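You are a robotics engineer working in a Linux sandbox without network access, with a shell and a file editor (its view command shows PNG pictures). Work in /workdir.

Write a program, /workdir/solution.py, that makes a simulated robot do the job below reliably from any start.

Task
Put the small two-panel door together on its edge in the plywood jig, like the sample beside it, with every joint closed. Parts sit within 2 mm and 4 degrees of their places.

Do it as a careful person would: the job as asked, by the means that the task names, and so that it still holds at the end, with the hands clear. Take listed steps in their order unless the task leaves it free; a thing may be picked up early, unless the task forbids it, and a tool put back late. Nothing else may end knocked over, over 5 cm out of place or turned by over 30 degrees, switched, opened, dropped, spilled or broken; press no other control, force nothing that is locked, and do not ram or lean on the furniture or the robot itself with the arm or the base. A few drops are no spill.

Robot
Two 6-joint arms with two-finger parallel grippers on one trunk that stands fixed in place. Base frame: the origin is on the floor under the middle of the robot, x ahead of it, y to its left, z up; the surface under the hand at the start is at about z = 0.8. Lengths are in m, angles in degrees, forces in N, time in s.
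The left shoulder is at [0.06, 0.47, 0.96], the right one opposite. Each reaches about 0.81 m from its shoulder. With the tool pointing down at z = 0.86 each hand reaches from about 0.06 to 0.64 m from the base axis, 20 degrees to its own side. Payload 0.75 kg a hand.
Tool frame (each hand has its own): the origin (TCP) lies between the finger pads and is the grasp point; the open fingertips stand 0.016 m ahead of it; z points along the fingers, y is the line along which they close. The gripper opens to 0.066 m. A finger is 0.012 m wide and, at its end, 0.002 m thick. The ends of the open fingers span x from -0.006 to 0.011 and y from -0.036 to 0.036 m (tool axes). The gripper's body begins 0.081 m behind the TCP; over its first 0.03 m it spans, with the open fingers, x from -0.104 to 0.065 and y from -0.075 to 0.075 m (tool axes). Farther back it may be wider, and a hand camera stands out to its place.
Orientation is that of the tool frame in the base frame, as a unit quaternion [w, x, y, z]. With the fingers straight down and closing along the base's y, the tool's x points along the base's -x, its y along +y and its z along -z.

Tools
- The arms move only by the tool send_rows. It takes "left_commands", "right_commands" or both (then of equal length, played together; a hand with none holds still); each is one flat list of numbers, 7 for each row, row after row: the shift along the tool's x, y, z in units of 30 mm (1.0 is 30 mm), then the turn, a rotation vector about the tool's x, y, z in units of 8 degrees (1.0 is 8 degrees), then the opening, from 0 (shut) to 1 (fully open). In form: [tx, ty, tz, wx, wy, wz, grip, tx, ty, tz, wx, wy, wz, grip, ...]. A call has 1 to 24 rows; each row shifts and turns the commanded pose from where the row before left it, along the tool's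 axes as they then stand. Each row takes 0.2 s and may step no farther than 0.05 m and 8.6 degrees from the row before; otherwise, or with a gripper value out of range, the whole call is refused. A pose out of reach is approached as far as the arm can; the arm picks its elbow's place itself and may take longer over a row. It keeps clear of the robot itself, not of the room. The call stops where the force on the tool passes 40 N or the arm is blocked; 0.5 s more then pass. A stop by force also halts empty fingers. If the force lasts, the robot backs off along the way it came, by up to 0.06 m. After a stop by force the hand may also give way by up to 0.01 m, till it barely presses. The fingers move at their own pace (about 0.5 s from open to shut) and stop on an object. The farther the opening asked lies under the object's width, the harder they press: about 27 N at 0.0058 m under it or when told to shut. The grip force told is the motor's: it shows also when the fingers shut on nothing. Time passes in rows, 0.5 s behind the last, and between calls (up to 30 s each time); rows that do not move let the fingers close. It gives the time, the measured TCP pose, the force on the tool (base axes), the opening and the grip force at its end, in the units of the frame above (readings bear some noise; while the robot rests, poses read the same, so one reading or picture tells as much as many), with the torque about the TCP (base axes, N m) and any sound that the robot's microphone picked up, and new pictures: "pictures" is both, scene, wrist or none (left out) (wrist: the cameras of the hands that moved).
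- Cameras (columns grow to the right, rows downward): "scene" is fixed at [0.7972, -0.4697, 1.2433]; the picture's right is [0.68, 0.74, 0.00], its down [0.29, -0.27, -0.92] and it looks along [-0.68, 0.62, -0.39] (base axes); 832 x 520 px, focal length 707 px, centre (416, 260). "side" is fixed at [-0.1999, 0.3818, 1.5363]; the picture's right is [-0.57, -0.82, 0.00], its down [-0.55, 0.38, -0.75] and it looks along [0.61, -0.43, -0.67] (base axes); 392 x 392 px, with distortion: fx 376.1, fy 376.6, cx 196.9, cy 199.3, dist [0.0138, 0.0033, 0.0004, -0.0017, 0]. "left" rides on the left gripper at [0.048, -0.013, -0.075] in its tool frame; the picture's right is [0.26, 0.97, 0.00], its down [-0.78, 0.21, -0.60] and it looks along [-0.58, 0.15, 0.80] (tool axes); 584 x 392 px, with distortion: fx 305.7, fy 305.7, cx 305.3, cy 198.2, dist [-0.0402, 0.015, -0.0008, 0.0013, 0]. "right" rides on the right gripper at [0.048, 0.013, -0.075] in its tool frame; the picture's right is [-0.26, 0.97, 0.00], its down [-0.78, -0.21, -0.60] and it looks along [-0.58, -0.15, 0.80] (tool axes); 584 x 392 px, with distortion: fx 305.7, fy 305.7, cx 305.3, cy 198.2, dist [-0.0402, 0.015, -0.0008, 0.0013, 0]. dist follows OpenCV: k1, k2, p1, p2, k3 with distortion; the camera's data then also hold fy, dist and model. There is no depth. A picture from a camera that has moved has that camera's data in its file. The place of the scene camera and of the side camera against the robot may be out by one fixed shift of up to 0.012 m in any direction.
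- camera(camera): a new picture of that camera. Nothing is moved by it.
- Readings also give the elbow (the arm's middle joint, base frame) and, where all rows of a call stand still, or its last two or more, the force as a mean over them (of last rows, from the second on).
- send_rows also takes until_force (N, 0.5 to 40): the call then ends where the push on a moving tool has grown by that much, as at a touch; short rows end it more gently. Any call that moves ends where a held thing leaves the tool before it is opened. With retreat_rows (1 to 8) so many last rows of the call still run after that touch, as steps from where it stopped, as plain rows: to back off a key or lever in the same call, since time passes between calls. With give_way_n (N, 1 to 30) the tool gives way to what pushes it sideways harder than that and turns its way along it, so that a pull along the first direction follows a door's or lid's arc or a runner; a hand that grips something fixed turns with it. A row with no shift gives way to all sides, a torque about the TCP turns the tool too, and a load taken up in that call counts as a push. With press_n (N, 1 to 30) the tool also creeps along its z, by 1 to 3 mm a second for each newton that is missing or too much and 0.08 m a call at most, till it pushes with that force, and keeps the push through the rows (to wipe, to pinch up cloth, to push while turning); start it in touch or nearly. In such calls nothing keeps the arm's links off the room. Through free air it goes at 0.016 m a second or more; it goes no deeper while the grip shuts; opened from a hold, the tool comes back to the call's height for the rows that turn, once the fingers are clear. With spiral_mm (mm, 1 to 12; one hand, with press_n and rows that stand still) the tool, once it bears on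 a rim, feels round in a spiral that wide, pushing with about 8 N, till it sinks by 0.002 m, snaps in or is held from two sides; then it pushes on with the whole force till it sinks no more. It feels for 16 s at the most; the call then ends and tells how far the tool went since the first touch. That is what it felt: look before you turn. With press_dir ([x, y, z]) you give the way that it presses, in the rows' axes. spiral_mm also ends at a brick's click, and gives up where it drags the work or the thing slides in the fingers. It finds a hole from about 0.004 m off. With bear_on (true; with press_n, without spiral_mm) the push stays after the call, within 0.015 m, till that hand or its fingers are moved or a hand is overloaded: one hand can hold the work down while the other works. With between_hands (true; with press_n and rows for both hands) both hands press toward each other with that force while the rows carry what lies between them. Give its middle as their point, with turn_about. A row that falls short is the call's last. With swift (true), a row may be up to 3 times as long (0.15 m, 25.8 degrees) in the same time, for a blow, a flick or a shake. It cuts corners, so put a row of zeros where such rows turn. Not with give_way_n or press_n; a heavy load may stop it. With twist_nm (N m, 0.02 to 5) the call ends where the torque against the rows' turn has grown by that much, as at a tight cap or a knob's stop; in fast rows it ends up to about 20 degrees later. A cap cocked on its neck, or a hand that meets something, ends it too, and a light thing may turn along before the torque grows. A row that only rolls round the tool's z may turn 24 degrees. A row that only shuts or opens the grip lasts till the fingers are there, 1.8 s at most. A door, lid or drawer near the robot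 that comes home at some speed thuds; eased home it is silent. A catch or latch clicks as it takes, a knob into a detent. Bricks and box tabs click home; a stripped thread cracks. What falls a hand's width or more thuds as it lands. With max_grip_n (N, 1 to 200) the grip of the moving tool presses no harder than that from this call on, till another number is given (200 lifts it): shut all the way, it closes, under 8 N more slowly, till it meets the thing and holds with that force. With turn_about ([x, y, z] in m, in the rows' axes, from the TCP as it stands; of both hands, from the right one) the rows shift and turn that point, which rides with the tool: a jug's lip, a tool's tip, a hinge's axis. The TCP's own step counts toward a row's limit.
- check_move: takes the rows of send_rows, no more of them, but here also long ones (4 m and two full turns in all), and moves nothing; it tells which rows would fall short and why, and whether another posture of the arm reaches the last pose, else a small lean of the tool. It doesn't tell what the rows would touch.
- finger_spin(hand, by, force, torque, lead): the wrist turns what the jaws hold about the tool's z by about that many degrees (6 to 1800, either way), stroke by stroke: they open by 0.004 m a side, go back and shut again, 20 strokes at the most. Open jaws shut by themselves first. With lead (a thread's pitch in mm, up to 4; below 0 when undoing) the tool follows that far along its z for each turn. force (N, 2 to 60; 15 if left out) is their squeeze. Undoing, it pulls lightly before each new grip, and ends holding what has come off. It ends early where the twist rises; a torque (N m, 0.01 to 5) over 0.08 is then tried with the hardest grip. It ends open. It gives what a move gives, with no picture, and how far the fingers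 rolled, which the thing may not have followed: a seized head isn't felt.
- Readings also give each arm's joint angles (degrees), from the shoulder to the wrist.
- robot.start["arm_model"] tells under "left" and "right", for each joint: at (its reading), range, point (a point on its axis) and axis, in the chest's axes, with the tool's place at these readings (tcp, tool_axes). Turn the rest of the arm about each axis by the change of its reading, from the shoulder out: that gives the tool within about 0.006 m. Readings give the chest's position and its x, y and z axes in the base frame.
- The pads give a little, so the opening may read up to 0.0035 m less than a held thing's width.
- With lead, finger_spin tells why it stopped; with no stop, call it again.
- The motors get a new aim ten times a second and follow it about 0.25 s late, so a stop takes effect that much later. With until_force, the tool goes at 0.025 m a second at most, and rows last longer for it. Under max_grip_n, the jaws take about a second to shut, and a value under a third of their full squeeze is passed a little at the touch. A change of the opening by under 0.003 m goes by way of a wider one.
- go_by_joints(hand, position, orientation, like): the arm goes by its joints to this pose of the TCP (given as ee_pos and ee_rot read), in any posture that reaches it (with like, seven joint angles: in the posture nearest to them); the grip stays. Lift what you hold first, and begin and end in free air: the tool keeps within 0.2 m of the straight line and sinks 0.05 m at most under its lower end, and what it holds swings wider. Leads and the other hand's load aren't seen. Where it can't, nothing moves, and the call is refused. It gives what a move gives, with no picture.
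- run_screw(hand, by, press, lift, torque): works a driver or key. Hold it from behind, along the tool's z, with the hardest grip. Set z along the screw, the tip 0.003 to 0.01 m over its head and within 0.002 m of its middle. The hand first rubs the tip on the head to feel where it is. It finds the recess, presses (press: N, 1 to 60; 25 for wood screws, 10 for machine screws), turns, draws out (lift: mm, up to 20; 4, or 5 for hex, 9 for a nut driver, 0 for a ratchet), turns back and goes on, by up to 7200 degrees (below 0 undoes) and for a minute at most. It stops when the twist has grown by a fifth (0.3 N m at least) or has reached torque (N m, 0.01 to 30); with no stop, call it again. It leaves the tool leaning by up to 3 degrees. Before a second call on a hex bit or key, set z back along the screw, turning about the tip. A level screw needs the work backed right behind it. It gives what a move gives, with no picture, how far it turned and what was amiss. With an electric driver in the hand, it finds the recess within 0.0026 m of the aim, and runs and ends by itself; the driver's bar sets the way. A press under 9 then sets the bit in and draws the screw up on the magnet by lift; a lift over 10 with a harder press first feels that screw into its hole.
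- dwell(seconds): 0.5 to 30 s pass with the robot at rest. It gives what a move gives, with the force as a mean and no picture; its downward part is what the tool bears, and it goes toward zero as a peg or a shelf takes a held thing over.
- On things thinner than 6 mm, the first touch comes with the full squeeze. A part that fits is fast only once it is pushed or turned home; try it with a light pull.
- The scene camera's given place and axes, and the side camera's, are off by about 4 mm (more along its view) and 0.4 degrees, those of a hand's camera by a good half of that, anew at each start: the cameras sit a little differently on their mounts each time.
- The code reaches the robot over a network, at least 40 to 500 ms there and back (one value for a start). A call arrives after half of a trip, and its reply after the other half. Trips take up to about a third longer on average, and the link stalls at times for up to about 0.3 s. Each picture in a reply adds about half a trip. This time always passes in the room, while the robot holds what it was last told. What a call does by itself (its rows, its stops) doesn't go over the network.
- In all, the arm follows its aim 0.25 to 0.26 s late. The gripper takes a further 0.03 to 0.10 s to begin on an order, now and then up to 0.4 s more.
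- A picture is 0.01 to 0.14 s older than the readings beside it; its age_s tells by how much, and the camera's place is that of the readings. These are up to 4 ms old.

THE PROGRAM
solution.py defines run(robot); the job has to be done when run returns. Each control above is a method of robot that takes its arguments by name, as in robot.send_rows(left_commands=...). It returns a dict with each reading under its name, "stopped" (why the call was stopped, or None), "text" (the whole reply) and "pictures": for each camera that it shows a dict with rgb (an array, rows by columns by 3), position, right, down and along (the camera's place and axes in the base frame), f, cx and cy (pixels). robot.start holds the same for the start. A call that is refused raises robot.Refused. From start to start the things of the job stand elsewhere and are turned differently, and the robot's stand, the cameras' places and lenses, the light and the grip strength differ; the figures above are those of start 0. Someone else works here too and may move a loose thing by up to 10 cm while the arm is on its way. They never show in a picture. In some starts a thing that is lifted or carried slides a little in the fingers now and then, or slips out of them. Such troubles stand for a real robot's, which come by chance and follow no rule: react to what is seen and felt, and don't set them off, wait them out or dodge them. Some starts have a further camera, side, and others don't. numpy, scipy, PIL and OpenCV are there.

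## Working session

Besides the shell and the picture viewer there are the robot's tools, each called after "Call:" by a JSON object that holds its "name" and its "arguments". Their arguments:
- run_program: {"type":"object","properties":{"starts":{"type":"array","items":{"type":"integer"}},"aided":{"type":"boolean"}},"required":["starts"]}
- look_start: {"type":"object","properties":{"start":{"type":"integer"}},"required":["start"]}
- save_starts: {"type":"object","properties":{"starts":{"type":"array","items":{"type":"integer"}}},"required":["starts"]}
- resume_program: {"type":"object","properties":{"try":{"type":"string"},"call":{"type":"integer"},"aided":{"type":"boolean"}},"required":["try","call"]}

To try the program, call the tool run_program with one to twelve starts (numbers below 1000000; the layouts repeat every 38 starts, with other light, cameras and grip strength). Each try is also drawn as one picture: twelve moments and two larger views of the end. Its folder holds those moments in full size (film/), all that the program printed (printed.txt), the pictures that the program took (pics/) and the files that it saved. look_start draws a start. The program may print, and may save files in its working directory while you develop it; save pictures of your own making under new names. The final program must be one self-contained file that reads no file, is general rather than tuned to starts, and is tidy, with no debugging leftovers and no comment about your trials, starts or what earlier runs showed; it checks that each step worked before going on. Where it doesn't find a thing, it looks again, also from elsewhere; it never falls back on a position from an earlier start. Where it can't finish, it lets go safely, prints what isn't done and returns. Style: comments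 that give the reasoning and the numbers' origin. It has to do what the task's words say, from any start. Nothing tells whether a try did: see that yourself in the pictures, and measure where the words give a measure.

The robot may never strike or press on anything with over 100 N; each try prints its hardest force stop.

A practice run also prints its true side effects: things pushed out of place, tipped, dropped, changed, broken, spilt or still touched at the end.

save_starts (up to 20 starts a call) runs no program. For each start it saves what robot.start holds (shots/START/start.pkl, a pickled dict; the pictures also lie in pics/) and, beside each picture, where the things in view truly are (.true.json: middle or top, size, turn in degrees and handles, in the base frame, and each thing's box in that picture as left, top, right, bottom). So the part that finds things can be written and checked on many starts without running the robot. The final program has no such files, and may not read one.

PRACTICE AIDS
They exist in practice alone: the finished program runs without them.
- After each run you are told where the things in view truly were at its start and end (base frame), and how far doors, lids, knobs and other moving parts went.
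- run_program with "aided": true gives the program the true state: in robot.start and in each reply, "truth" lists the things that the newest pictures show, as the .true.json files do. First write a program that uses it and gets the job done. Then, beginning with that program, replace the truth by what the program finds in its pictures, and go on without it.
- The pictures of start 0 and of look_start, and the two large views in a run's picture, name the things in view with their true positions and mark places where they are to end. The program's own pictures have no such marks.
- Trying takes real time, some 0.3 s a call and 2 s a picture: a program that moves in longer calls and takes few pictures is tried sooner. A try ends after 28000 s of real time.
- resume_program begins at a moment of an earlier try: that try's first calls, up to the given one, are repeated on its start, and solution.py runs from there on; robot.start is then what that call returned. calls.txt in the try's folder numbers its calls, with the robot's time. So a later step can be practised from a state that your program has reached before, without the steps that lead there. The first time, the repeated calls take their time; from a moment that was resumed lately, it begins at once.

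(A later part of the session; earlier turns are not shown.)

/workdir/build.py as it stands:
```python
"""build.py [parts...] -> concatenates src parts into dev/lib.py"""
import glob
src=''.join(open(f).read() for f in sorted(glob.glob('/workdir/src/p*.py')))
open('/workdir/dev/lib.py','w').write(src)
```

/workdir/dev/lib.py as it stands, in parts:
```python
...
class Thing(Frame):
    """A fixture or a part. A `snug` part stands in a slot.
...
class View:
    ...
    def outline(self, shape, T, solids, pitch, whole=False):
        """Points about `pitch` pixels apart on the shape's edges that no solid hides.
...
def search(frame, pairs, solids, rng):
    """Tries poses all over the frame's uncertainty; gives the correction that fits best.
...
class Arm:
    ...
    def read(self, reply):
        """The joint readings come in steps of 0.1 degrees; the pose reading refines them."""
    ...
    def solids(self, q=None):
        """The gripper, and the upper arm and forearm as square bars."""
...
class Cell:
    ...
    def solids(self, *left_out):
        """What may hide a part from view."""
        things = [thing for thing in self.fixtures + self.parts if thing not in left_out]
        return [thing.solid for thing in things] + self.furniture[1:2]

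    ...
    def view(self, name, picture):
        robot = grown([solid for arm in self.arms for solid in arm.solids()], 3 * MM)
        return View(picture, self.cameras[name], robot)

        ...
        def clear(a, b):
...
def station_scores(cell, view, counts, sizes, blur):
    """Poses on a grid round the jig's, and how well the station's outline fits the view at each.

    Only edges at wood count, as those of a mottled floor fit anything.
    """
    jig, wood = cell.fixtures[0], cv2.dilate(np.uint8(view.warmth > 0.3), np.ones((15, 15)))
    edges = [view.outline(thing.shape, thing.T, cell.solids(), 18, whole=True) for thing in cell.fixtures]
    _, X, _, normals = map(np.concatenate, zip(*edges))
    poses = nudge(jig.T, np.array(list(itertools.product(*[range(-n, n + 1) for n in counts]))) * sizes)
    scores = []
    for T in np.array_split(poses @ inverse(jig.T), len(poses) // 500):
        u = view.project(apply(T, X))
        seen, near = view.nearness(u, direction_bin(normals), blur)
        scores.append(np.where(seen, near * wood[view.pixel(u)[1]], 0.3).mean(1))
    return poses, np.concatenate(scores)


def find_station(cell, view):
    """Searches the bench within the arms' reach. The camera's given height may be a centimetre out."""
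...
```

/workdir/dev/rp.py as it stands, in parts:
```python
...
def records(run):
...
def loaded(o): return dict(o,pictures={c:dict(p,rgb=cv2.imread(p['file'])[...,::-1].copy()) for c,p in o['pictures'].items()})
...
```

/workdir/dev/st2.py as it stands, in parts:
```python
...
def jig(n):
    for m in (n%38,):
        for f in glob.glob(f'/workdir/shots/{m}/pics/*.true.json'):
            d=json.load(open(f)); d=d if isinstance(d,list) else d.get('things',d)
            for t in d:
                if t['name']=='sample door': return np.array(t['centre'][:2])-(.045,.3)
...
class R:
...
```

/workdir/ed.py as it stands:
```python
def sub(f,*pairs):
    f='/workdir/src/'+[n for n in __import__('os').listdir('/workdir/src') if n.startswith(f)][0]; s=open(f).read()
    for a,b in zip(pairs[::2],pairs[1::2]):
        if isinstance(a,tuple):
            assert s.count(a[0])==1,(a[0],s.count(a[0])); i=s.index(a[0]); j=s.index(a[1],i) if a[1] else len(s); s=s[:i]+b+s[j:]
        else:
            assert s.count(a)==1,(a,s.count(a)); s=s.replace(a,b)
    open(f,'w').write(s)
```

View /workdir/v/a.png

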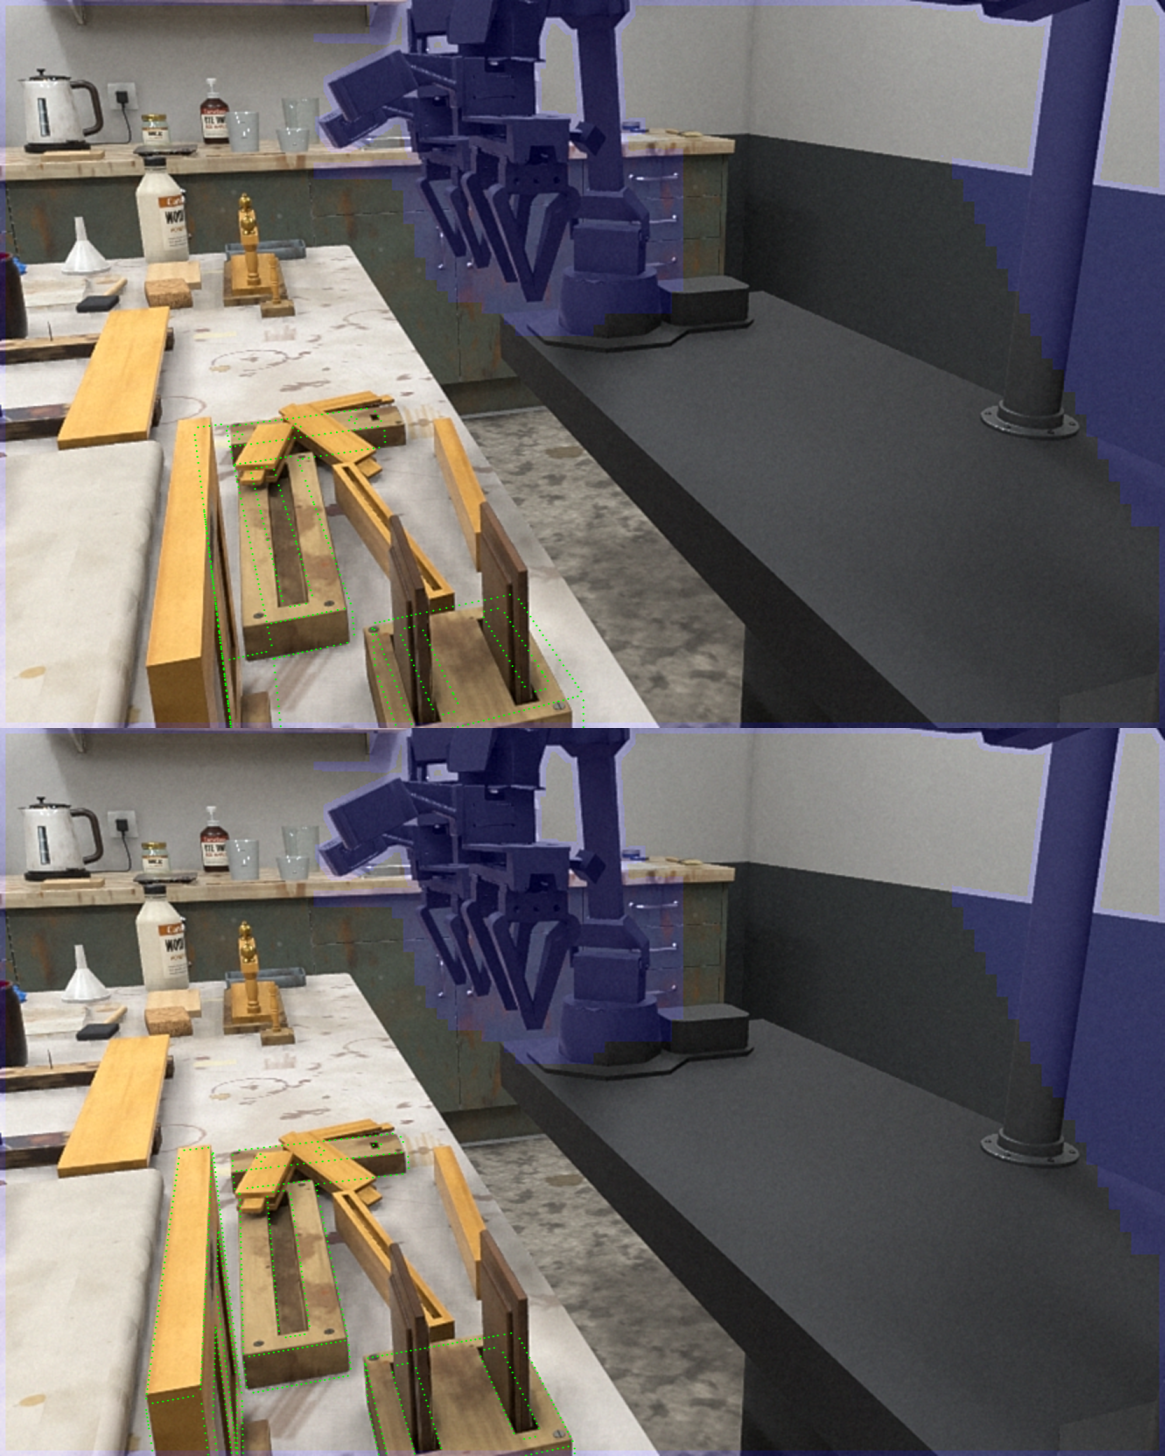

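```bash
cd /workdir; python - <<'EOF'
from ed import sub
sub('p6','edges = [view.outline(thing.shape, thing.T, cell.solids(), 18, whole=True) for thing in cell.fixtures]','edges = [view.outline(thing.shape, thing.T, [thing.solid], 18, whole=True) for thing in cell.fixtures]')
EOF
python build.py; cd dev; timeout 120 python st4.py 226; (timeout 500 python st2.py 0 2 > /tmp/s0.txt &  timeout 500 python st2.py 1 2 > /tmp/s1.txt; wait); cat /tmp/s0.txt /tmp/s1.txt | wc -l; grep -h False /tmp/s0.txt /tmp/s1.txt; cat /tmp/s0.txt /tmp/s1.txt | awk '{n=gsub(/\//,"/"); if (n>1) print}'
```

```text
(array([ 16., -12.,  -9.]), np.float64(93.0)) 0.589 (array([ 12., -10.,  -5.]), np.float64(91.0)) 0.488
(array([  16., -120.,   -9.]), np.float64(93.0)) 0.565 (array([  16., -120.,   -7.]), np.float64(93.0)) 0.327
(array([-14., -72.,  -9.]), np.float64(90.0)) 0.565 (array([-12., -80.,  -7.]), np.float64(91.0)) 0.38
(array([  16., -162.,   -9.]), np.float64(93.0)) 0.559 (array([  14., -162.,  -11.]), np.float64(90.0)) 0.318
(array([22., 24.,  9.]), np.float64(96.0)) 0.559 (array([14., 16.,  9.]), np.float64(94.0)) 0.405
(array([-26., -24.,  -9.]), np.float64(87.0)) 0.558 (array([-20., -18., -13.]), np.float64(85.0)) 0.352
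true (array([10., 10.,  6.]), np.float64(90.0)) 0.5816579515833595
true (array([10.,  4.,  4.]), np.float64(90.0)) 0.5805511453881964
true (array([10.,  6.,  6.]), np.float64(90.0)) 0.5794274090422967
true (array([10.,  2.,  4.]), np.float64(90.0)) 0.5793294859019649
true (array([10.,  8.,  6.]), np.float64(90.0)) 0.5793113731373
149
```

```bash
cd /workdir; python - <<'EOF'
import re,numpy as np
L=[l for f in ('/tmp/s0.txt','/tmp/s1.txt') for l in open(f)]
sh=[float(re.search(r'(\d\.\d\d)/',l).group(1)) for l in L]
er=[np.abs(np.array(re.search(r'err \[(.*?)\]',l).group(1).split(),float)).max() for l in L]
print(sorted(sh)[:10], sorted(er)[-10:])
print([l for l in L if l.startswith('226')])
EOF
cat dev/rp.py; head -20 runs/029_start226/calls.txt; ls runs/029_start226/pics | head -20
```

```text
[0.77, 0.78, 0.8, 0.82, 0.82, 0.84, 0.86, 0.86, 0.86, 0.86] [np.float64(13.0), np.float64(13.0), np.float64(13.0), np.float64(13.0), np.float64(14.0), np.float64(14.0), np.float64(14.0), np.float64(15.0), np.float64(15.0), np.float64(15.0)]
['226 36 cam [0.52 0.74 1.19] True 0.80/490 err [13.  4.] 1.9s\n']
"""Records of runs: replies with their pictures; a robot that replays them."""
import pickle,glob,cv2,os
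def records(run):
    f=open(f'/workdir/runs/{run}/rec.pkl','rb'); out=[]
    try:
        for _ in range(100000): out.append(pickle.load(f))
    except (EOFError,pickle.UnpicklingError): pass
    files={c:sorted(glob.glob(f'/workdir/runs/{run}/pics/*_{c}.png'),key=lambda f:int(os.path.basename(f).split('_')[0])) for c in('left','right','scene','side')}
    for _,_,o in out:
        for c,p in o['pictures'].items(): p['file']=files[c].pop(0) if files[c] else None
    return out
def loaded(o): return dict(o,pictures={c:dict(p,rgb=cv2.imread(p['file'])[...,::-1].copy()) for c,p in o['pictures'].items()})
def pic(run,n,cam): return records(run)[n][2]['pictures'][cam]['file']
class End(BaseException): pass
class Replay:
    Refused=RuntimeError
    def __init__(s,run,upto=10**9): s.rec=records(run); s.start=loaded(s.rec[0][2]); s.n=0; s.upto=upto; s.off=0
    def __getattr__(s,name):
        def f(**kw):
            s.n+=1
            if s.n>=len(s.rec) or s.n>s.upto: raise End
            nm,k,o=s.rec[s.n]
            if k!=kw and not s.off:
                import numpy as np
                if nm!=name or k.keys()!=kw.keys() or any(len(k[a])!=len(kw[a]) or np.abs(np.subtract(k[a],kw[a])).max()>1e-3 for a in k if 'comm' in a): s.off=s.n; print('diverged at',s.n)
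            return loaded(o)
        return f
1 5.6 s send_rows
2 10.4 s send_rows
3 10.6 s camera
4 11.5 s camera
5 12.6 s camera
6 16.6 s send_rows
7 19.7 s send_rows
8 23.8 s send_rows
9 27.9 s send_rows
10 33.0 s send_rows
11 36.9 s send_rows
12 40.2 s send_rows
13 45.0 s send_rows
14 49.4 s send_rows
15 53.5 s send_rows
16 57.1 s send_rows
17 61.0 s send_rows
18 65.8 s send_rows
19 65.9 s camera
20 80.7 s send_rows
000_left.json
000_left.png
000_right.json
000_right.png
000_scene.json
000_scene.png
000_side.json
000_side.png
004_scene.json
004_scene.png
005_left.json
005_left.png
006_right.json
006_right.png
009_left.json
009_left.png
010_left.json
010_left.png
012_left.json
012_left.png
```

```bash
cd /workdir/dev; cat > st5.py <<'EOF'
import os; os.environ['OPENBLAS_NUM_THREADS']='1'
from st2 import *
for run in ('029_start226',):
  rec=rp.records(run); n=226
  for idx,name in ((3,'scene'),(4,'left'),(5,'right')):
    o=rp.loaded(rec[idx][2]); r=R(rp.loaded(rec[0][2])); c=Cell(r); flat=np.array([MM,MM,.2*MM,0,0,.3*DEG]); LAST.clear()
    for a in c.arms: a.read(rp.loaded(rec[2][2]))
    for nm,shape,T in STATION:
        th=Thing(c.belief,nm,shape,T,flat); th.parent=c.fixtures[0] if c.fixtures else None; c.fixtures.append(th)
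    v=c.view(name,o['pictures'][name]); ok=find_station(c,v)
    print(name,ok,' '.join('%.2f/%d'%x for x in LAST),((c.fixtures[0].T[:2,3]-jig(n))*1000).round())
EOF
timeout 200 python st5.py; cd ..; cat src/p4*.py src/p2*.py
```

```text
scene True 0.29/392 0.31/451 0.40/392 0.27/422 0.70/486 [6. 4.]
left True 0.28/205 0.43/101 0.75/93 [54. 27.]
right True 0.79/97 [ 43. -26.]


# --------------------------------------------------------------------------------------
# One arm: where it truly is, and how to get it to a pose in spite of its friction
# --------------------------------------------------------------------------------------

# Fitted to how far the readings trail their commands: each joint's sag in degrees per metre
# of lever of upper arm, forearm and hand, and its friction with no load on it.
SAG = np.array([[0, 0, 0], [2.8, 1.7, 0.7], [0, 1.1, 0.3], [0, 0, 1.2], [0, 0, 1.1], [0, 0, 0]]) * DEG
FRICTION = np.array([0.22, 0.26, 0.21, 0.17, 0.15, 0.16]) * DEG


def sag(q):
    elbow, wrist, tool, axes = links(q)
    return (np.cross(SAG @ [elbow, wrist - elbow, tool[:3, 3] - wrist], -EZ) * axes).sum(1)


def rows_between(a, b):
    """Joint angles from a to b in rows of at most 48 mm and 8.4 degrees."""
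    step = (step_to(forward(a), forward(b)) / spread(48, 8.4)).reshape(2, 3)
    if np.linalg.norm(step, axis=1).max() < 1:
        return [b]
    return rows_between(a, (a + b) / 2) + rows_between((a + b) / 2, b)


class Arm:
    """The readings miss the true pose by offsets of the base, the joints and the camera's mount.

    The filter learns those from the pictures. What then remains (about 0.25 mm and 0.07
    degrees) is the `tool` frame's own error, which is drawn anew as the arm moves on.
    """

    def __init__(self, robot, belief, side):
        self.robot, self.side, start = robot, side, robot.start
        self.signs = np.array([1, 1, 1, 1, 1, 1] if side == "right" else [-1, 1, 1, -1, 1, -1])
        self.nominal = pose(p=np.add(start["chest position"], start["arm_model"][side]["point"][1]))
        self.base = Frame(belief, self.nominal, spread(0, 0))
        self.joints = Joints(belief, np.eye(4), spread(0, 0), self.base)
        self.tool = Frame(belief, np.eye(4), spread(0, 0), self.joints)
        self.read(start)
        mount = inverse(self.nominal @ forward(self.q)) @ camera_pose(start["pictures"][side])
        self.camera = Frame(belief, mount, spread(0, 0), self.tool)
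        self.distrust(1)
        self.opening = self.opened = self.width = OPEN
        self.load = self.mate = None
        # The commanded pose's error, each joint's bias, and factors on its sag and friction.
        self.trim = np.zeros(24)
        self.doubt = np.diag(np.r_[np.zeros(6), np.full(6, 0.1 * DEG), np.full(12, 0.25)] ** 2)
        self.guess_aim(spread(3, 0.4))

    @property
    def q(self):
        return self.joints.q

    @property
    def T(self):
        return self.tool.T

    def distrust(self, share):
        """Adds that share of how far off the base, the joints and the mount may be at a start."""
        self.base.fade(1, share * np.r_[10 * MM, 6 * MM, 6 * MM, np.full(3, 0.6 * DEG)])
        self.joints.fade(1, share * np.array([1, 1, 1, 2.5, 2.5, 2]) * DEG)
        self.camera.fade(1, share * spread(4, 0.3))

    def read(self, reply):
        """The joint readings come in steps of 0.1 degrees; the pose reading refines them."""
        q = np.delete(reply[self.side + "_joint angles"], 2) * self.signs * DEG
        turn = Rotation.from_quat(np.roll(reply[self.side + "_ee_rot"], -1)).as_matrix()
        miss = step_to(self.nominal @ forward(q), pose(turn, reply[self.side + "_ee_pos"]))
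        J = jacobian(q)
        q = q + J.T @ np.linalg.solve(J @ J.T + np.diag(spread(0.12, 0.08) / (0.035 * DEG)) ** 2, miss)
        self.gap = reply[self.side + "_finger_gap"]
        if (q != self.q).any():
            keep = 0.85 * np.exp(-np.abs(q - self.q).max() / (30 * DEG))
            self.tool.fade(keep, spread(0.25, 0.07) * np.sqrt(1 - keep ** 2))
            self.tool.local = nudge(np.eye(4), keep * step_to(np.eye(4), self.tool.local))
            self.joints.q = q
            self.joints.correct(0)

    def pose_at(self, q):
        return self.base.T @ forward(q + self.joints.offsets)

    def reading_for(self, T):
        """The joint readings at which the tool truly is at T."""
        return joints_for(inverse(self.base.T) @ T @ inverse(self.tool.local)) - self.joints.offsets

    def solids(self, q=None):
        """The gripper, and the upper arm and forearm as square bars."""
        q = self.q if q is None else q
        solids = [(gripper_boxes(self.gap), self.pose_at(q))]
        elbow, wrist, _, axes = links(q + self.joints.offsets)
        for a, b in ((0 * elbow, elbow), (elbow, wrist)):
            along, r = unit(b - a), LINK_RADIUS
            bar = np.array([[[-r, -r, -r], [np.linalg.norm(b - a) + r, r, r]]])
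            solids.append((bar, self.base.T @ pose(np.c_[along, axes[1], np.cross(along, axes[1])], a)))
        return solids

    def points(self):
        """The outline of the gripper and of what it holds, in tool axes."""
        if self.load is None:
            return gripper_points(min(self.opened, self.opening))
        return np.r_[gripper_points(self.gap), apply(self.load.local, self.load.shape.skin)]

    def clearance(self, Q, points, obstacles):
        """For joint readings Q: how far the forearm and these points of the tool keep off."""
        elbow, wrist, tool, _ = links(Q + self.joints.offsets)
        limb = elbow[..., None, :] + np.linspace(0, 1, 8)[:, None] * (wrist - elbow)[..., None, :]
        return np.minimum(distance(apply(self.base.T @ tool, points), obstacles).min(-1),
                          distance(apply(self.base.T, limb), obstacles, 0.1).min(-1) - LINK_RADIUS)

    def guess_aim(self, sigma):
        """Rows start from the commanded pose, which no reading gives; so it is learnt too."""
        self.aim, self.anchor = self.q - 0.7 * sag(self.q), forward(self.q)[:3, 3]
        self.trim[:6] = self.doubt[:6] = self.doubt[:, :6] = 0
        self.doubt[:6, :6] = np.diag(sigma ** 2)

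    def command(self, q, way=0):
        """The command that brings the joints to q going that way, and how `trim` enters it."""
        load = sag(q)
        drag = way * (FRICTION + 0.55 * np.abs(load))
        rigid = np.linalg.solve(jacobian(q), np.r_[lever(forward(q)[:3, 3] - self.anchor), np.eye(6)[3:]])
        terms = np.c_[rigid, np.eye(6), np.diag(load), np.diag(drag)]
        return q - load + drag + terms @ self.trim, terms

    def send(self, aims, pictures=None):
        """Commands these joint angles. Fingers that are to open wider do so only at the end."""
        path = np.array([row for a, b in zip([self.aim, *aims], aims) for row in rows_between(a, b)])
        openings = np.full(len(path), min(self.opened, self.opening), float)
        openings[-3:] = self.opening
        for k in np.array_split(np.arange(len(path)), (len(path) + 23) // 24):
            T = forward(np.array([self.aim, *path[k]]))
            steps = inverse(T[:-1]) @ T[1:]
            rows = np.c_[steps[:, :3, 3] / (30 * MM),
                         Rotation.from_matrix(steps[:, :3, :3]).as_rotvec() / (8 * DEG),
                         np.clip(openings[k] / OPEN, 0, 1)]
            options = {"pictures": pictures} if pictures and k[-1] == len(path) - 1 else {}
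            try:
                reply = self.robot.send_rows(**{self.side + "_commands": rows.ravel().tolist()}, **options)
            except self.robot.Refused as refusal:
                raise Setback(f"a move of the {self.side} arm was refused ({refusal})") from refusal
            self.read(reply)
            self.mate.read(reply)
            self.aim, self.opened = path[k[-1]], openings[k[-1]]
            if reply["stopped"] or "out of reach" in reply["text"]:
                self.guess_aim(spread(8, 1.5))
                raise Setback(f"the {self.side} arm was stopped ({reply['stopped'] or 'out of reach'})")
        return reply

    def set_fingers(self, opening):
        """Works the fingers, with the arm's command eased to where the arm is."""
        self.opening = opening
        for _ in range(3):
            self.send([self.command(self.q)[0]] * 3)
            if opening == 0 or abs(self.gap - opening) < 3 * MM:
                return
        raise Setback(f"the fingers of the {self.side} hand are hindered")

    def follow(self, path, pace=30 * MM, free=True, pictures=None):
        """Takes the joints along a path of readings, each command as far ahead as they trail.

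        In free air, what the joints miss at the end goes into `trim`. The commands then
        end in the middle of the friction, where the arm stays put instead of creeping.
        """
        path = np.array([self.q, *path])
        fine = np.concatenate([path[:1]] + [np.linspace(a, b, 21)[1:] for a, b in zip(path, path[1:])])
        T = forward(fine)
        steps = [np.linalg.norm(np.diff(T[:, :3, 3], axis=0), axis=1) / pace,
                 np.linalg.norm(np.diff(T[:, :3, :3], axis=0), axis=(1, 2)) / (2 ** 0.5 * 8 * DEG),
                 np.abs(np.diff(fine, axis=0)).max(1) / (10 * DEG)]
        length = np.r_[0, np.cumsum(np.max(steps, 0) + 1e-9)]
        # Rows grow from and shrink to nothing over three rows, so that nothing overshoots.
        count = int(length[-1] + min(2.9, 1 + 2 * length[-1]))
        sizes = np.minimum(3, np.minimum(np.arange(count) + 1, count - np.arange(count)))
        marks = np.cumsum(sizes) / sizes.sum() * length[-1]
        aims, last, way = [], path[0], np.zeros(6)
        for q in np.transpose([np.interp(marks, length, joint) for joint in fine.T]):
            # A joint that breaks free slips by 0.15 degrees or more, so less isn't asked for.
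            going = np.abs(q - last) > 0.1 * DEG
            way, last = np.where(going, np.sign(q - last), way), np.where(going, q, last)
            aim, terms = self.command(q, way)
            aims.append(aim)
        if not free:
            return self.send(aims + [aim], pictures)
        reply = self.send(aims + [aim, aim, self.command(q)[0]], pictures)
        moved_far = np.abs(q - path[0]) > 0.5 * DEG
        self.doubt[6:12, 6:12] += np.diag((0.04 * DEG * moved_far) ** 2)
        noise = np.diag(np.where(moved_far, 0.15 * DEG, np.where(way, 0.3 * DEG, 1)) ** 2)
        gain = self.doubt @ terms.T @ np.linalg.inv(terms @ self.doubt @ terms.T + noise)
        self.trim = self.trim + gain @ np.clip(q - self.q, -2 * DEG, 2 * DEG)
        self.doubt = self.doubt - gain @ terms @ self.doubt
        return reply

    def slide(self, *poses, pace=12 * MM, **options):
        """Goes through these poses along straight lines."""
        shares = np.linspace(0, 1, 7)[1:, None]
        Q = self.reading_for(np.concatenate([nudge(a, shares * step_to(a, b))
                                             for a, b in zip((self.T, *poses), poses)]))
        if leeway(Q).min() < -6 * DEG or np.abs(np.diff([self.q, *Q], axis=0)).max() > 25 * DEG:
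            raise Setback(f"the {self.side} arm cannot go straight there")
        return self.follow(Q, pace, **options)


# --------------------------------------------------------------------------------------
# The arm's kinematics and outline
# --------------------------------------------------------------------------------------

# From robot.start["arm_model"]: upper arm (with its crank), forearm, wrist centre to TCP.
# Both arms are described with the right one's joint signs, from the shoulder.
UPPER, CRANK, FOREARM, HAND = 0.30585, 11.227 * DEG, 0.3, 0.2
TOOL_AT_ZERO = rot(90 * DEG * EY)
# Joint ranges less a margin; the elbow stays bent and the wrist off its singular straight.
JOINT_RANGE = np.array([[-165, -90, 26, -165, 14, -168], [165, 66, 168, 165, 121, 168]]) * DEG


def links(q):
    """Elbow, wrist centre, tool pose and joint axes for joint angles q (..., 6)."""
    def turn(axis, angle):
        return rot(angle[..., None] * axis)

    waist = turn(EZ, q[..., 0])
    elbow = (waist @ turn(EY, q[..., 1] + CRANK))[..., 2] * UPPER
    forearm = waist @ turn(EY, q[..., 1] + q[..., 2] - 90 * DEG)
    wrist = elbow + forearm[..., 0] * FOREARM
    hand = forearm @ turn(EX, q[..., 3]) @ turn(EY, q[..., 4])
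    tool = pose(hand @ turn(EX, q[..., 5]) @ TOOL_AT_ZERO, wrist + hand[..., 0] * HAND)
    axes = [waist[..., 2], waist[..., 1], waist[..., 1], forearm[..., 0], hand[..., 1], hand[..., 0]]
    return elbow, wrist, tool, axes


def forward(q):
    return links(q)[2]


def jacobian(q):
    elbow, wrist, tool, axes = links(q)
    arms = tool[:3, 3] - np.array([0 * elbow, 0 * elbow, elbow, wrist, wrist, wrist])
    return np.c_[np.cross(axes, arms), axes].T


def joints_for(T):
    """Joint angles for tool poses; beyond its reach the arm comes out straight."""
    wrist = T[..., :3, 3] - T[..., :3, 2] * HAND
    waist, out = np.arctan2(wrist[..., 1], wrist[..., 0]), np.hypot(wrist[..., 0], wrist[..., 1])
    cosine = ((wrist * wrist).sum(-1) - UPPER ** 2 - FOREARM ** 2) / (2 * UPPER * FOREARM)
    bend = np.arccos(np.clip(cosine, -1, 1))
    lean = np.arctan2(out, wrist[..., 2]) \
        - np.arctan2(FOREARM * np.sin(bend), UPPER + FOREARM * np.cos(bend))
    forearm = rot(waist[..., None] * EZ) @ rot((lean + bend - 90 * DEG)[..., None] * EY)
    M = np.swapaxes(forearm, -1, -2) @ T[..., :3, :3] @ TOOL_AT_ZERO.T
    return np.stack([waist, lean - CRANK, bend + CRANK, np.arctan2(M[..., 1, 0], -M[..., 2, 0]),
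                     np.arccos(np.clip(M[..., 0, 0], -1, 1)),
                     np.arctan2(M[..., 0, 1], M[..., 0, 2])], -1)


def leeway(q):
    """How far the joints are from their ranges' ends, and the wrist from its singular place over the waist."""
    out = UPPER * np.sin(q[..., 1] + CRANK) + FOREARM * np.sin(q[..., 1] + q[..., 2])
    return np.minimum(np.minimum(q - JOINT_RANGE[0], JOINT_RANGE[1] - q).min(-1), (out - 70 * MM) / UPPER)


OPEN = 66 * MM
# The gripper's outline in tool axes (mm), from the task's figures and side-on pictures of it.
# A finger's cross-sections: z, x from and to, and y from and to beyond half the opening.
FINGER = np.array([[16, -3, 8, 0, 2.5], [11, -5, 10, 0.4, 4.5], [5, -7, 12, 0.9, 7],
                   [-3, -10, 15, 1.5, 10], [-13, -14, 18, 2.3, 14], [-27, -20, 24, 3.4, 20],
                   [-44, -28, 30, 4.8, 26], [-58, -24, 24, 6, 27], [-75, -21, 21, 6, 27]]) * MM
# The fingers' rail, the motor, the housing on -x, the hand camera on +x and the wrist.
HOUSING = np.array([box((-37, 21), 152, (-98, -74)), box((-39, 20), 64, (-145, -98)),
                    box((-113, -39), 54, (-138, -92)), box((21, 65), 50, (-94, -70)),
                    box(60, 60, (-200, -145))])
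HOUSING_SKIN = skin(HOUSING, 26 * MM)
LINK_RADIUS = 42 * MM


def finger_points(gap):
    return np.array([(x, side * (gap / 2 + y), z) for z, x0, x1, y0, y1 in FINGER
                     for x in (x0, (x0 + x1) / 2, x1) for y in (y0, y1) for side in (1, -1)])


def gripper_points(gap):
    return np.r_[finger_points(gap), HOUSING_SKIN]


def gripper_boxes(gap):
    boxes = list(HOUSING)
    for (a, b), side in itertools.product(zip(FINGER, FINGER[1:]), (1, -1)):
        _, x0, x1, y0, y1 = (a + b) / 2
        inner, outer = side * (gap / 2 + y0), side * (gap / 2 + y1)
        boxes.append([[x0, min(inner, outer), b[0]], [x1, max(inner, outer), a[0]]])
    return np.array(boxes)
```

```bash
cd /workdir; cp -r src src_bak_1100; cat src/p7*.py src/p8*.py
```

```text
# --------------------------------------------------------------------------------------
# Finding loose parts in whatever pose they lie
# --------------------------------------------------------------------------------------

VOXEL = 4 * MM


class Evidence:
    """What a set of views says about the places that known things neither fill nor hide."""

    def __init__(self, cell, views, wood):
        self.views, solids = views, cell.solids()
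        self.depths = []
        for view in views:
            grid = np.stack(np.meshgrid(*[np.arange(1.5, n + 2, 4) for n in view.size]), -1)
            self.depths.append(cast(view.T[:3, 3], view.rays(grid), solids)[0].reshape(grid.shape[:2]))
        # The hull: voxels that have the wood's colour from every side.
        self.low = np.array([0.17, cell.fixtures[0].T[1, 3] - 0.56, BENCH - VOXEL / 2])
        self.hull = np.full((130, 240, 38), -4, np.float32)
        k = np.argwhere(self.hull[1:-1, 1:-1, 1:-1]) + 1
        odds = np.zeros(len(k))
        for n, view in enumerate(views):
            X = self.low + k * VOXEL
            seen, index = self.sight(n, X, view.project(X))
            odds += seen * view.colour_odds(wood)[index]
            k, odds = k[odds > -1.9 - 0.5 * n], odds[odds > -1.9 - 0.5 * n]
        free = distance(self.low + k * VOXEL, solids + cell.furniture[:1], VOXEL) > -MM
        self.hull[tuple(k[free].T)] = odds[free]

    def sight(self, n, X, u):
        view = self.views[n]
        seen, index = view.pixel(u)
        ahead = X @ view.T[:3, 2] - view.T[:3, 3] @ view.T[:3, 2]
        return seen & (ahead > 0.03) & (ahead < self.depths[n][index[0] // 4, index[1] // 4] + 3 * MM), index

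    def filled(self, shape, T):
        """How far the shape at the poses T lies within the hull: 0 for wholly, else below."""
        k = np.clip((apply(T, shape.core) - self.low) / VOXEL + 0.5, 0, np.subtract(self.hull.shape, 1)).astype(int)
        return np.clip(self.hull[k[..., 0], k[..., 1], k[..., 2]] - 0.8, -3, 0).mean(-1)

    def edges(self, shape, T, blur):
        """How much nearer to like-running edges than by chance the shape's outline lies."""
        points, along, faces = shape.frame
        X, score = apply(T, points), np.zeros(len(T))
        ahead = X + along @ np.swapaxes(T[:, :3, :3], 1, 2) * MM
        for n, view in enumerate(self.views):
            if not view.pixel(view.project(X[::20]))[0].any():
                continue
            eye = apply(inverse(T), view.T[None, :3, 3])
            facing = [eye[:, 0] @ face.T > (points * face).sum(1) for face in faces]
            u = view.project(X)
            near = view.nearness(u, direction_bin((view.project(ahead) - u)[..., ::-1] * [1, -1]), blur)[1]
            # Edges between two lit faces of the same wood are faint, so they count half.
            weight = (facing[0] ^ facing[1]) + 0.5 * (facing[0] & facing[1])
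            score += (self.sight(n, X, u)[0] * weight * (near - 0.3)).sum(1)
        return score / len(points)

    def candidates(self, shape, rng):
        """Random poses in the hull, improved by annealing; the best of each cluster."""
        k = np.argwhere(self.hull > 0.9)
        if not len(k):
            return []
        # Parts lie on a face, or lean; any other pose is reached from those.
        count = 30000
        faces = CUBE[rng.integers(len(CUBE), size=count)]
        lean = rng.uniform(0, 50 * DEG, (count, 1)) * (rng.random((count, 1)) < 0.5)
        T = pose(rot(rng.uniform(0, 2 * np.pi, (count, 1)) * EZ) @ rot(lean * EX) @ faces,
                 self.low + (k[rng.integers(len(k), size=count)] + rng.uniform(-0.5, 0.5, (count, 3))) * VOXEL)
        sunk = apply(T, shape.corners)[..., 2].min(1) - BENCH
        T[:, 2, 3] -= np.where(sunk < 12 * MM, sunk, 0)
        T = T[np.argsort(-self.filled(shape, T))[:1500]]

        def worth(T, blur):
            return self.edges(shape, T, blur) + 1.5 * self.filled(shape, T)

        turn = 1 / np.sqrt((shape.half ** 2).sum() - shape.half ** 2)
        for keep, size, blur in ((300, 5, 5), (150, 4, 4), (80, 3, 3), (40, 2, 2.2), (16, 1.2, 1.6)):
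            score = worth(T, blur)
            best = spaced(T, score, shape, keep, 2.5 * size * MM)
            T, score = T[best], score[best]
            for _ in range(5):
                # Steps along and about the part's own axes, a few of them at a time.
                steps = rng.normal(size=(400 // keep + 1, len(T), 6)) * np.r_[1, 1, 1, turn] * size * MM
                steps *= rng.random(steps.shape) < 0.45
                tries = np.r_[T[None], T @ nudge(np.eye(4), steps)]
                scores = np.r_[score, worth(tries[1:].reshape(-1, 4, 4), blur)].reshape(-1, len(T))
                T, score = tries[scores.argmax(0), np.arange(len(T))], scores.max(0)
        return T[spaced(T, score, shape, 8, 8 * MM)]


def spaced(T, score, shape, count, apart):
    """The best poses that differ by more than `apart`, and crowd no place with all of them."""
    axes = T[:, :3, :3] * np.sqrt(shape.half)
    marks = np.c_[T[:, :3, 3], (axes @ np.swapaxes(axes, 1, 2)).reshape(-1, 9)]
    score, chosen = score.copy(), []
    while len(chosen) < count and np.isfinite(score.max()):
        chosen.append(score.argmax())
        score[np.linalg.norm(marks - marks[chosen[-1]], axis=1) < apart] = -np.inf
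        score[np.linalg.norm(marks[:, :3] - marks[chosen[-1], :3], axis=1) < 40 * MM] -= 2 / count
    return chosen


def confirm(cell, part, views):
    """Fits a lost part where it has been put on trial, and keeps it there if the views bear that out.

    Wrong poses can borrow the edges of other things; they then lack the colour, lie in those
    things, or float. No loose part has its lowest corner higher than a stile in the jig, and
    dark wood that stands close by the sample is one of that door's own panels.
    """
    saved, sample = cell.belief.save(), cell.fixtures[-1]
    cell.parts.append(part)
    share = cell.match(part, [(view, part) for view in views], 0)
    colour = cell.coloured(part, views, unseen=0)
    lowest = apply(part.T, part.shape.corners)[:, 2].min() - BENCH
    trace("candidate", part.name, share, colour, part.T[:3, 3] * 1000, lowest * 1000, distance(apply(part.T, part.shape.core), cell.solids(part)).min() * 1000, part.snug)
    if share > part.shape.least - 0.1 * (colour > 0.95) and colour > 0.8 \
            and (part.snug or -4 * MM < lowest < 50 * MM) \
            and (part.blank is not PANEL or distance(part.T[:3, 3], [sample.solid]) > 35 * MM) \
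            and distance(apply(part.T, part.shape.core), cell.solids(part)).min() > -MM:
        cell.lost.remove(part)
    else:
        cell.belief.restore(saved)
        cell.parts.remove(part)
        part.snug = False


def find_parts(cell, views):
    """Searches the views for the lost parts."""
    for shape in [STILE_BLANK, RAIL_BLANK, PANEL] * 3:
        if any(part.blank is shape for part in cell.lost):
            for T in Evidence(cell, views, shape.wood).candidates(shape, cell.rng):
                part = next((part for part in cell.lost if part.blank is shape), None)
                if part and distance(apply(T, shape.core), cell.solids()).min() > -3 * MM:
                    part.put(T, spread(2, 2))
                    confirm(cell, part, views)


def groove_marks(part, side):
    """Points along the middle of one of the part's two narrow sides, and along both its flanks."""
    across, along = (EZ, EX) if part.blank is STILE_BLANK else (EX, EZ)
    half = part.shape.bulk[0, 1]
    line = side * across * (half + 0.2 * MM) + np.linspace(-0.85, 0.85, 15)[:, None] * along * half
    return line + np.array([0, 6, -6])[:, None, None] * MM * EY


def weigh_grooves(cell, part, views):
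    """Adds to the log odds of a groove in each of the part's two narrow sides.

    From a width of 3 px on, a groove shows under 0.9 times as bright as its flanks. In the
    shade of a narrow gap it doesn't, so a side that faces something tells little. It may be
    as black as the robot; so whether it is in sight is told by its flanks' colour.
    """
    for (n, side), view in itertools.product(enumerate((1, -1)), views if part.blank is not PANEL else ()):
        X = apply(part.T, groove_marks(part, side))
        u = np.float32(view.project(X))
        light, warmth = (cv2.remap(image, u, None, cv2.INTER_LINEAR) for image in (view.light, view.warmth))
        seen = (warmth[1:] > 0.52).all(0) & in_sight(view.T[:3, 3], X, cell.solids() + view.robot_solids).all(0)
        if seen.sum() >= 4:
            width = np.abs((u[1] - u[2]) @ (unit(u[0, -1] - u[0, 0])[::-1] * [1, -1]))[seen].mean() / 2
            ratio = np.median((light[0] / (light[1:].min(0) + 1))[seen])
            before = X[0, seen] + unit(X[0].mean(0) - part.T[:3, 3]) * 10 * MM
            room = (distance(before, cell.obstacles(part)[1:]) > 5 * MM).mean()
            trace("groove", part, side, view.name, float(width), float(ratio), room, seen.sum())
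            odds = np.clip((0.9 - ratio) * 25, -0.5 - 2 * room, 3) * np.clip(0.8 * (width - 2.5), 0, 2) * (ratio < 1.3)
            part.grooves[n] = np.clip(part.grooves[n] + odds, -8, 8)


def sort_parts(cell):
    """Gives stiles and rails their likeliest kinds, with the groove on their plus side.

    Of the three rails one has two grooves, which may settle what the others are.
    """
    parts = [part for part in cell.parts + cell.lost if part.blank is not PANEL]
    crossness = np.array([np.exp(-np.logaddexp(*-part.grooves)) * (part.blank is RAIL_BLANK) for part in parts])
    for part, cross in zip(parts, crossness / crossness.sum()):
        if part in cell.lost:
            continue
        if part.grooves[1] > part.grooves[0]:
            part.local = part.local @ pose(rot(np.pi * (EX if part.blank is STILE_BLANK else EZ)))
            part.grooves = part.grooves[::-1]
        part.kind = STILE if part.blank is STILE_BLANK else \
            CROSS_RAIL if part is parts[crossness.argmax()] else END_RAIL
        chance = cross if part.kind is CROSS_RAIL else (1 - cross) / (1 + np.exp(-np.ptp(part.grooves)))
        part.shape = part.kind if chance > 0.99 else part.blank


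# --------------------------------------------------------------------------------------
# Choosing grasps
# --------------------------------------------------------------------------------------

# The fingers close in towards their tips, so the pads bear mainly on this patch.
PINCH = np.array([2.5, 0, 10]) * MM
PAD = np.array([(x, 0, z) for x in (-2, 2.5, 7) for z in (1, 6, 10, 14)]) * MM
# A hand comes and goes this far along its fingers, each of them this far off the part.
APPROACH, PLAY = 35 * MM, 4.5 * MM
# Enough to get a part out of its rack and over what lies on the bench.
LIFT = 45 * MM

# Tool poses in a part's axes, the part's width there, and a cost for a poor hold.
Grasps = collections.namedtuple("Grasps", "poses widths costs")


def joined(groups):
    return Grasps(*map(np.concatenate, zip(*groups)))


def pinches(shape, places, step):
    """Grasps all round the closing axis, `step` degrees apart, at places (block, axis, x, y, z in mm)."""
    angles = np.arange(0, 360, step)[:, None] * DEG
    groups = []
    for block, axis, *points in places:
        half, closing = shape.bulk[block, 1], np.eye(3)[axis]
        for point, side in itertools.product(np.array(list(itertools.product(*points))) * MM, (closing, -closing)):
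            across = np.roll(closing, 1)
            R = rot(angles * closing) @ np.c_[across, side, np.cross(across, side)]
            T = pose(R, point - R @ PINCH)
            borne = (np.abs(apply(T, PAD)) < half).all(-1).mean(-1)
            fingers, housing = (distance(apply(inverse(T), shape.skin), [(boxes, np.eye(4))]).min(-1)
                                for boxes in (gripper_boxes(2 * (half[axis] + MM)), HOUSING))
            # The part's weight turns it in the fingers the more, the farther off they hold.
            lever_cost = (np.linalg.norm(point) / (50 * MM)) ** 2 * (2 if shape is STILE else 0.3)
            good = (borne > 0.24) & (fingers > 0) & (housing > 7 * MM)
            costs = 3 * (1 - borne) ** 2 + lever_cost + np.exp(1 - housing / (7 * MM))
            groups.append((T[good], np.full(good.sum(), 2 * half[axis]), costs[good]))
    return joined(groups)


def either_way(*lengths):
    return sorted({sign * length for length in lengths for sign in (1, -1)})


@functools.cache
def grasps(shape):
    """The ways to carry a part. A stile is so long that it has to be held near its middle."""
    ends = either_way(0, 20, 34, 43)
    if shape is STILE:
        places = [(0, 1, either_way(0, 10, 25, 45), [0], either_way(5, 11)),
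                  (0, 2, either_way(0, 30), either_way(2), [0])]
    elif shape is PANEL:
        places = [(1, 1, either_way(0, 12, 24), [0], either_way(0, 30, 39))]
    else:
        places = [(0, 0, [0], either_way(0, 3, 6), ends), (0, 1, either_way(0, 10), [0], ends),
                  (1, 0, [0], [0], either_way(61))]
    return pinches(shape, places, 7.5)


def presses(part, rng):
    """Poses of the shut fingers just over a part, for dragging it; they need no room beside it."""
    count, eye = 4000, part.T[:3, 3] + EZ
    points = rng.uniform(-1, 1, (count, 3)) * (part.shape.bulk[0, 1] - 12 * MM).clip(0)
    rays, lean = apply(part.T, points) - eye, rng.normal(size=(count, 3)) * [20, 20, 0] * DEG
    tips = eye + rays * cast(eye, rays, [(part.shape.bulk, part.T)])[0][:, None] + 2 * MM * EZ
    R = rot(lean) @ rot(rng.uniform(0, 2 * np.pi, (count, 1)) * EZ) @ rot(np.pi * EX)
    poses = inverse(part.T) @ pose(R, tips - R @ [PINCH[0], 0, FINGER[0, 0]])
    # Pressed off its middle, the part swings round as it follows.
    return Grasps(poses, np.zeros(count), np.linalg.norm(points, axis=1) / (40 * MM) + 4 * (lean ** 2).sum(1))


def posture_cost(Q):
    """Grows as the joints near the ends of their ranges; infinite beyond."""
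    free = leeway(Q)
    return np.where(free > 0, np.exp(-np.abs(free) / (8 * DEG)) + 0.3 * Q[..., 3] ** 2, np.inf)


def reach_cost(cell, arm, part, tool, widths, rise, lenient=0):
    """The cost of holding the part with these tool poses, by the joints' and the hand's room.

    The hand has to come and go along its fingers, and to move the part upright by `rise`.
    """
    if not len(tool):
        return np.zeros(0)
    way = arm.reading_for(np.stack([tool, backed(tool, APPROACH), moved(tool, rise * EZ)], 1))
    cost = np.minimum(posture_cost(way), np.where(leeway(way) > -lenient * DEG, 3, np.inf)).max(1)
    cost[np.ptp(way, axis=1).max(1) > 50 * DEG] = np.inf
    obstacles, room = cell.obstacles(part), np.full(len(tool), -np.inf)
    near = np.concatenate([apply(thing.T, thing.shape.skin) for thing in cell.parts + cell.fixtures
                           if thing is not part])
    near = near[((near > tool[:, :3, 3].min(0) - 0.13) & (near < tool[:, :3, 3].max(0) + 0.13)).all(1)]
    for width in np.unique(widths):
        k = np.flatnonzero(np.isfinite(cost) & (widths == width))
        # The fingertips may all but touch things; the rest of the hand keeps well off. Shut on
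        # a panel, they are nearer together than the rails beside it are thick.
        tips = np.minimum(*[distance(apply(tool[k], finger_points(gap)), obstacles).min(-1) * weight
                            for gap, weight in ((width + 2 * PLAY, 1), (width, 2))])
        k, tips = k[tips > -lenient * MM], tips[tips > -lenient * MM]
        body = arm.clearance(way[k], HOUSING_SKIN, obstacles).min(-1) - 7 * MM
        k, tips, body = (values[body > -lenient * MM] for values in (k, tips, body))
        outline = [(gripper_boxes(width + 2 * PLAY), np.eye(4))]
        room[k] = np.minimum(tips, distance(apply(inverse(tool[k]), near), outline, 15 * MM).min(-1, initial=1))
        cost[k] += 3 * np.exp(-room[k].clip(-3 * MM) / (2 * MM)) + 2 * np.exp(-body / (8 * MM))
    return np.where(room > -lenient * MM, cost, np.inf)


def holding_costs(cell, arm, part, choice, rise, lenient, shift=0):
    """The cost of each of these grasps where the part lies, or would lie after that shift."""
    return choice.costs + reach_cost(cell, arm, part, moved(part.T, shift) @ choice.poses, choice.widths, rise, lenient)


def taking_cost(cell, part, lenient=0, shift=0):
    return min(holding_costs(cell, arm, part, grasps(part.kind), LIFT, lenient, shift).min() for arm in cell.arms)


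def in_reach(cell, part, lenient=0):
    return np.isfinite(taking_cost(cell, part, lenient))


def apart_cost(given, given_width, taking):
    """The cost of each grasp of `taking` beside the other hand's, as that stays and as it goes."""
    cost = np.zeros(len(taking.poses))
    giver = [(gripper_boxes(given_width + 2 * PLAY), backed(given, back)) for back in (0, APPROACH)]
    for width in np.unique(taking.widths):
        T = taking.poses[taking.widths == width]
        points = np.r_[gripper_points(width + 2 * PLAY), [[0, 0, -0.25]]]
        room = distance(np.concatenate([apply(backed(T, back), points) for back in (0, APPROACH)], 1), giver).min(1)
        cost[taking.widths == width] = np.where(room > 8 * MM, 4 * np.exp(-room / (12 * MM)), np.inf)
    # Hands that come from the same side would have their forearms cross.
    return cost + np.where(taking.poses[:, :3, 2] @ given[:3, 2] < 0.4, 0, np.inf)


def cheapest(costs, count):
    k = np.argsort(costs)[:count]
    return k[np.isfinite(costs[k])]


def some(choice, costs, count, rng):
    """Up to `count` of the cheaper grasps, with these costs; chance keeps them varied."""
    k = cheapest(costs + rng.uniform(0, 1, len(costs)), count)
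    return Grasps(choice.poses[k], choice.widths[k], costs[k])


def free_poses(cell, count):
    """Random poses for a part in the free air between the arms, over the bench."""
    x = cell.fixtures[0].T[0, 3]
    return pose(Rotation.random(count, cell.rng).as_matrix(),
                cell.rng.uniform((x - 0.13, -0.2, 0.93), (x + 0.01, 0.15, 1.1), (count, 3)))


def resting_place(cell, arm, part, G, width):
    """A free patch of the bench for a stile or rail in the grasp G: cost, tool pose and part's pose.

    A part that is held askew is let go leaning, with one edge on the bench.
    """
    count, rng, corners = 2500, cell.rng, part.shape.corners
    faces = CUBE[np.abs(CUBE[:, 2, part.shape.half.argmax()]) < 0.5]
    lying = cell.fixtures[0].T @ pose(
        rot(rng.uniform(0, 2 * np.pi, (count, 1)) * EZ) @ faces[rng.integers(len(faces), size=count)],
        rng.uniform((-0.45, -0.06, 0), (0.2, 0.17, 0), (count, 3)))
    lying = moved(lying, (BENCH - apply(lying, corners)[..., 2].min(1))[:, None] * EZ)
    room = np.minimum(distance(apply(lying, part.shape.skin), cell.obstacles(part)[1:]).min(1),
                      cell.inland(apply(lying, corners)).min(1))
    lying, room = np.repeat(lying[room > 12 * MM], 3, 0), np.repeat(room[room > 12 * MM], 3)
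    if not len(lying):
        return np.inf, None, None
    leaning = nudge(lying, rng.normal(size=(len(room), 6)) * [0, 0, 0, 1, 1, 0] * rng.choice([0, 8, 20], (len(room), 1)) * DEG)
    drop = BENCH - apply(leaning, corners)[..., 2].min(1)
    tool = moved(leaning, drop[:, None] * EZ) @ G
    # The hand has to get at it there with the door standing, too.
    with cell.keeping_off(SAMPLE.bulk):
        cost = reach_cost(cell, arm, part, tool, np.full(len(room), width), 40 * MM)
    cost += 4 * np.exp(-room / (20 * MM)) + drop / (4 * MM) + 3 * np.linalg.norm(lying[:, :2, 3] - (0.33, -0.1), axis=1)
    return cost.min(), tool[cost.argmin()], lying[cost.argmin()]


def drag_plan(cell, part):
    """For a stile or rail that no hand can take up as it lies: how to draw it clear. Else None."""
    if part.kind is PANEL or in_reach(cell, part):
        return None
    choice, rng, shifts = presses(part, cell.rng), cell.rng, []
    holds = {arm: some(choice, holding_costs(cell, arm, part, choice, 0, 0), 200, rng) for arm in cell.arms}
    # Short ways lead away from a wall; long ones along the jig, out from behind the door.
    for size in ((20, 20), (70, 70), (130, 25), (260, 20)):
        ways = rng.uniform(-1, 1, (200, 2)) * size * MM @ cell.fixtures[0].T[:3, :2].T
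        X = apply(moved(part.T, np.linspace(0, 1, 12)[:, None, None] * ways), part.shape.skin)
        room = np.minimum(distance(X, cell.obstacles(part)[1:], 0.1), 3 * cell.inland(X)).min(-1)
        # A way is no tighter than its start, and ends as far from everything as may be.
        rank = rng.uniform(0, 0.2, len(ways)) * room[-1].max() - room[-1]
        shifts += list(ways[cheapest(np.where(room.min(0) > min(room[0, 0] - MM, 5 * MM), rank, np.inf), 7)])
    for lenient in (0,) if in_reach(cell, part, 2) else (0, 2):
        plans = []
        for shift, (arm, hold) in itertools.product(shifts, holds.items()):
            cost = np.max([holding_costs(cell, arm, part, hold, 0, 1, share * shift) for share in np.linspace(0, 1, 5)], 0)
            plans += [(cost[k] + np.linalg.norm(shift) / (50 * MM), arm, hold.poses[k], shift) for k in cheapest(cost, 1)]
        # The part slips under the fingertips, and may come a sixth short.
        plans = [(cost + taking_cost(cell, part, lenient, 0.85 * shift), arm, G, shift) for cost, arm, G, shift in plans]
        cost, *plan = min(plans, key=lambda plan: plan[0], default=[np.inf])
        if np.isfinite(cost):
            return plan
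    return None


def meeting(cell, giver, part, G):
    """Joint readings of the giver at which its mate can take the part with the grasp G."""
    taker, T = giver.mate, free_poses(cell, 12000)
    held = inverse(part.local)
    ways = [arm.reading_for(np.stack([T @ grasp, T @ backed(grasp, APPROACH)], 1))
            for arm, grasp in ((giver, held), (taker, G))]
    # Low and away from the jig, a part that slips does the least harm.
    cost = sum(posture_cost(way).max(1) + np.ptp(way, axis=1).max(1) for way in ways) \
        + 8 * T[:, 2, 3] + 8 * T[:, 0, 3] + 0.2 * np.abs(ways[0][:, 0] - giver.q).max(1)
    obstacles = cell.obstacles(part)
    for k in cheapest(cost, 300):
        (give, _), (take, _) = Q = ways[0][k], ways[1][k]
        if giver.clearance(Q[0], giver.points(), obstacles).min() > 25 * MM \
                and taker.clearance(Q[1], gripper_points(OPEN), obstacles).min() > 25 * MM \
                and taker.clearance(take, HOUSING_SKIN, giver.solids(give)) > 15 * MM \
                and giver.clearance(give, HOUSING_SKIN, taker.solids(take)) > 15 * MM:
            return give
    return None
```

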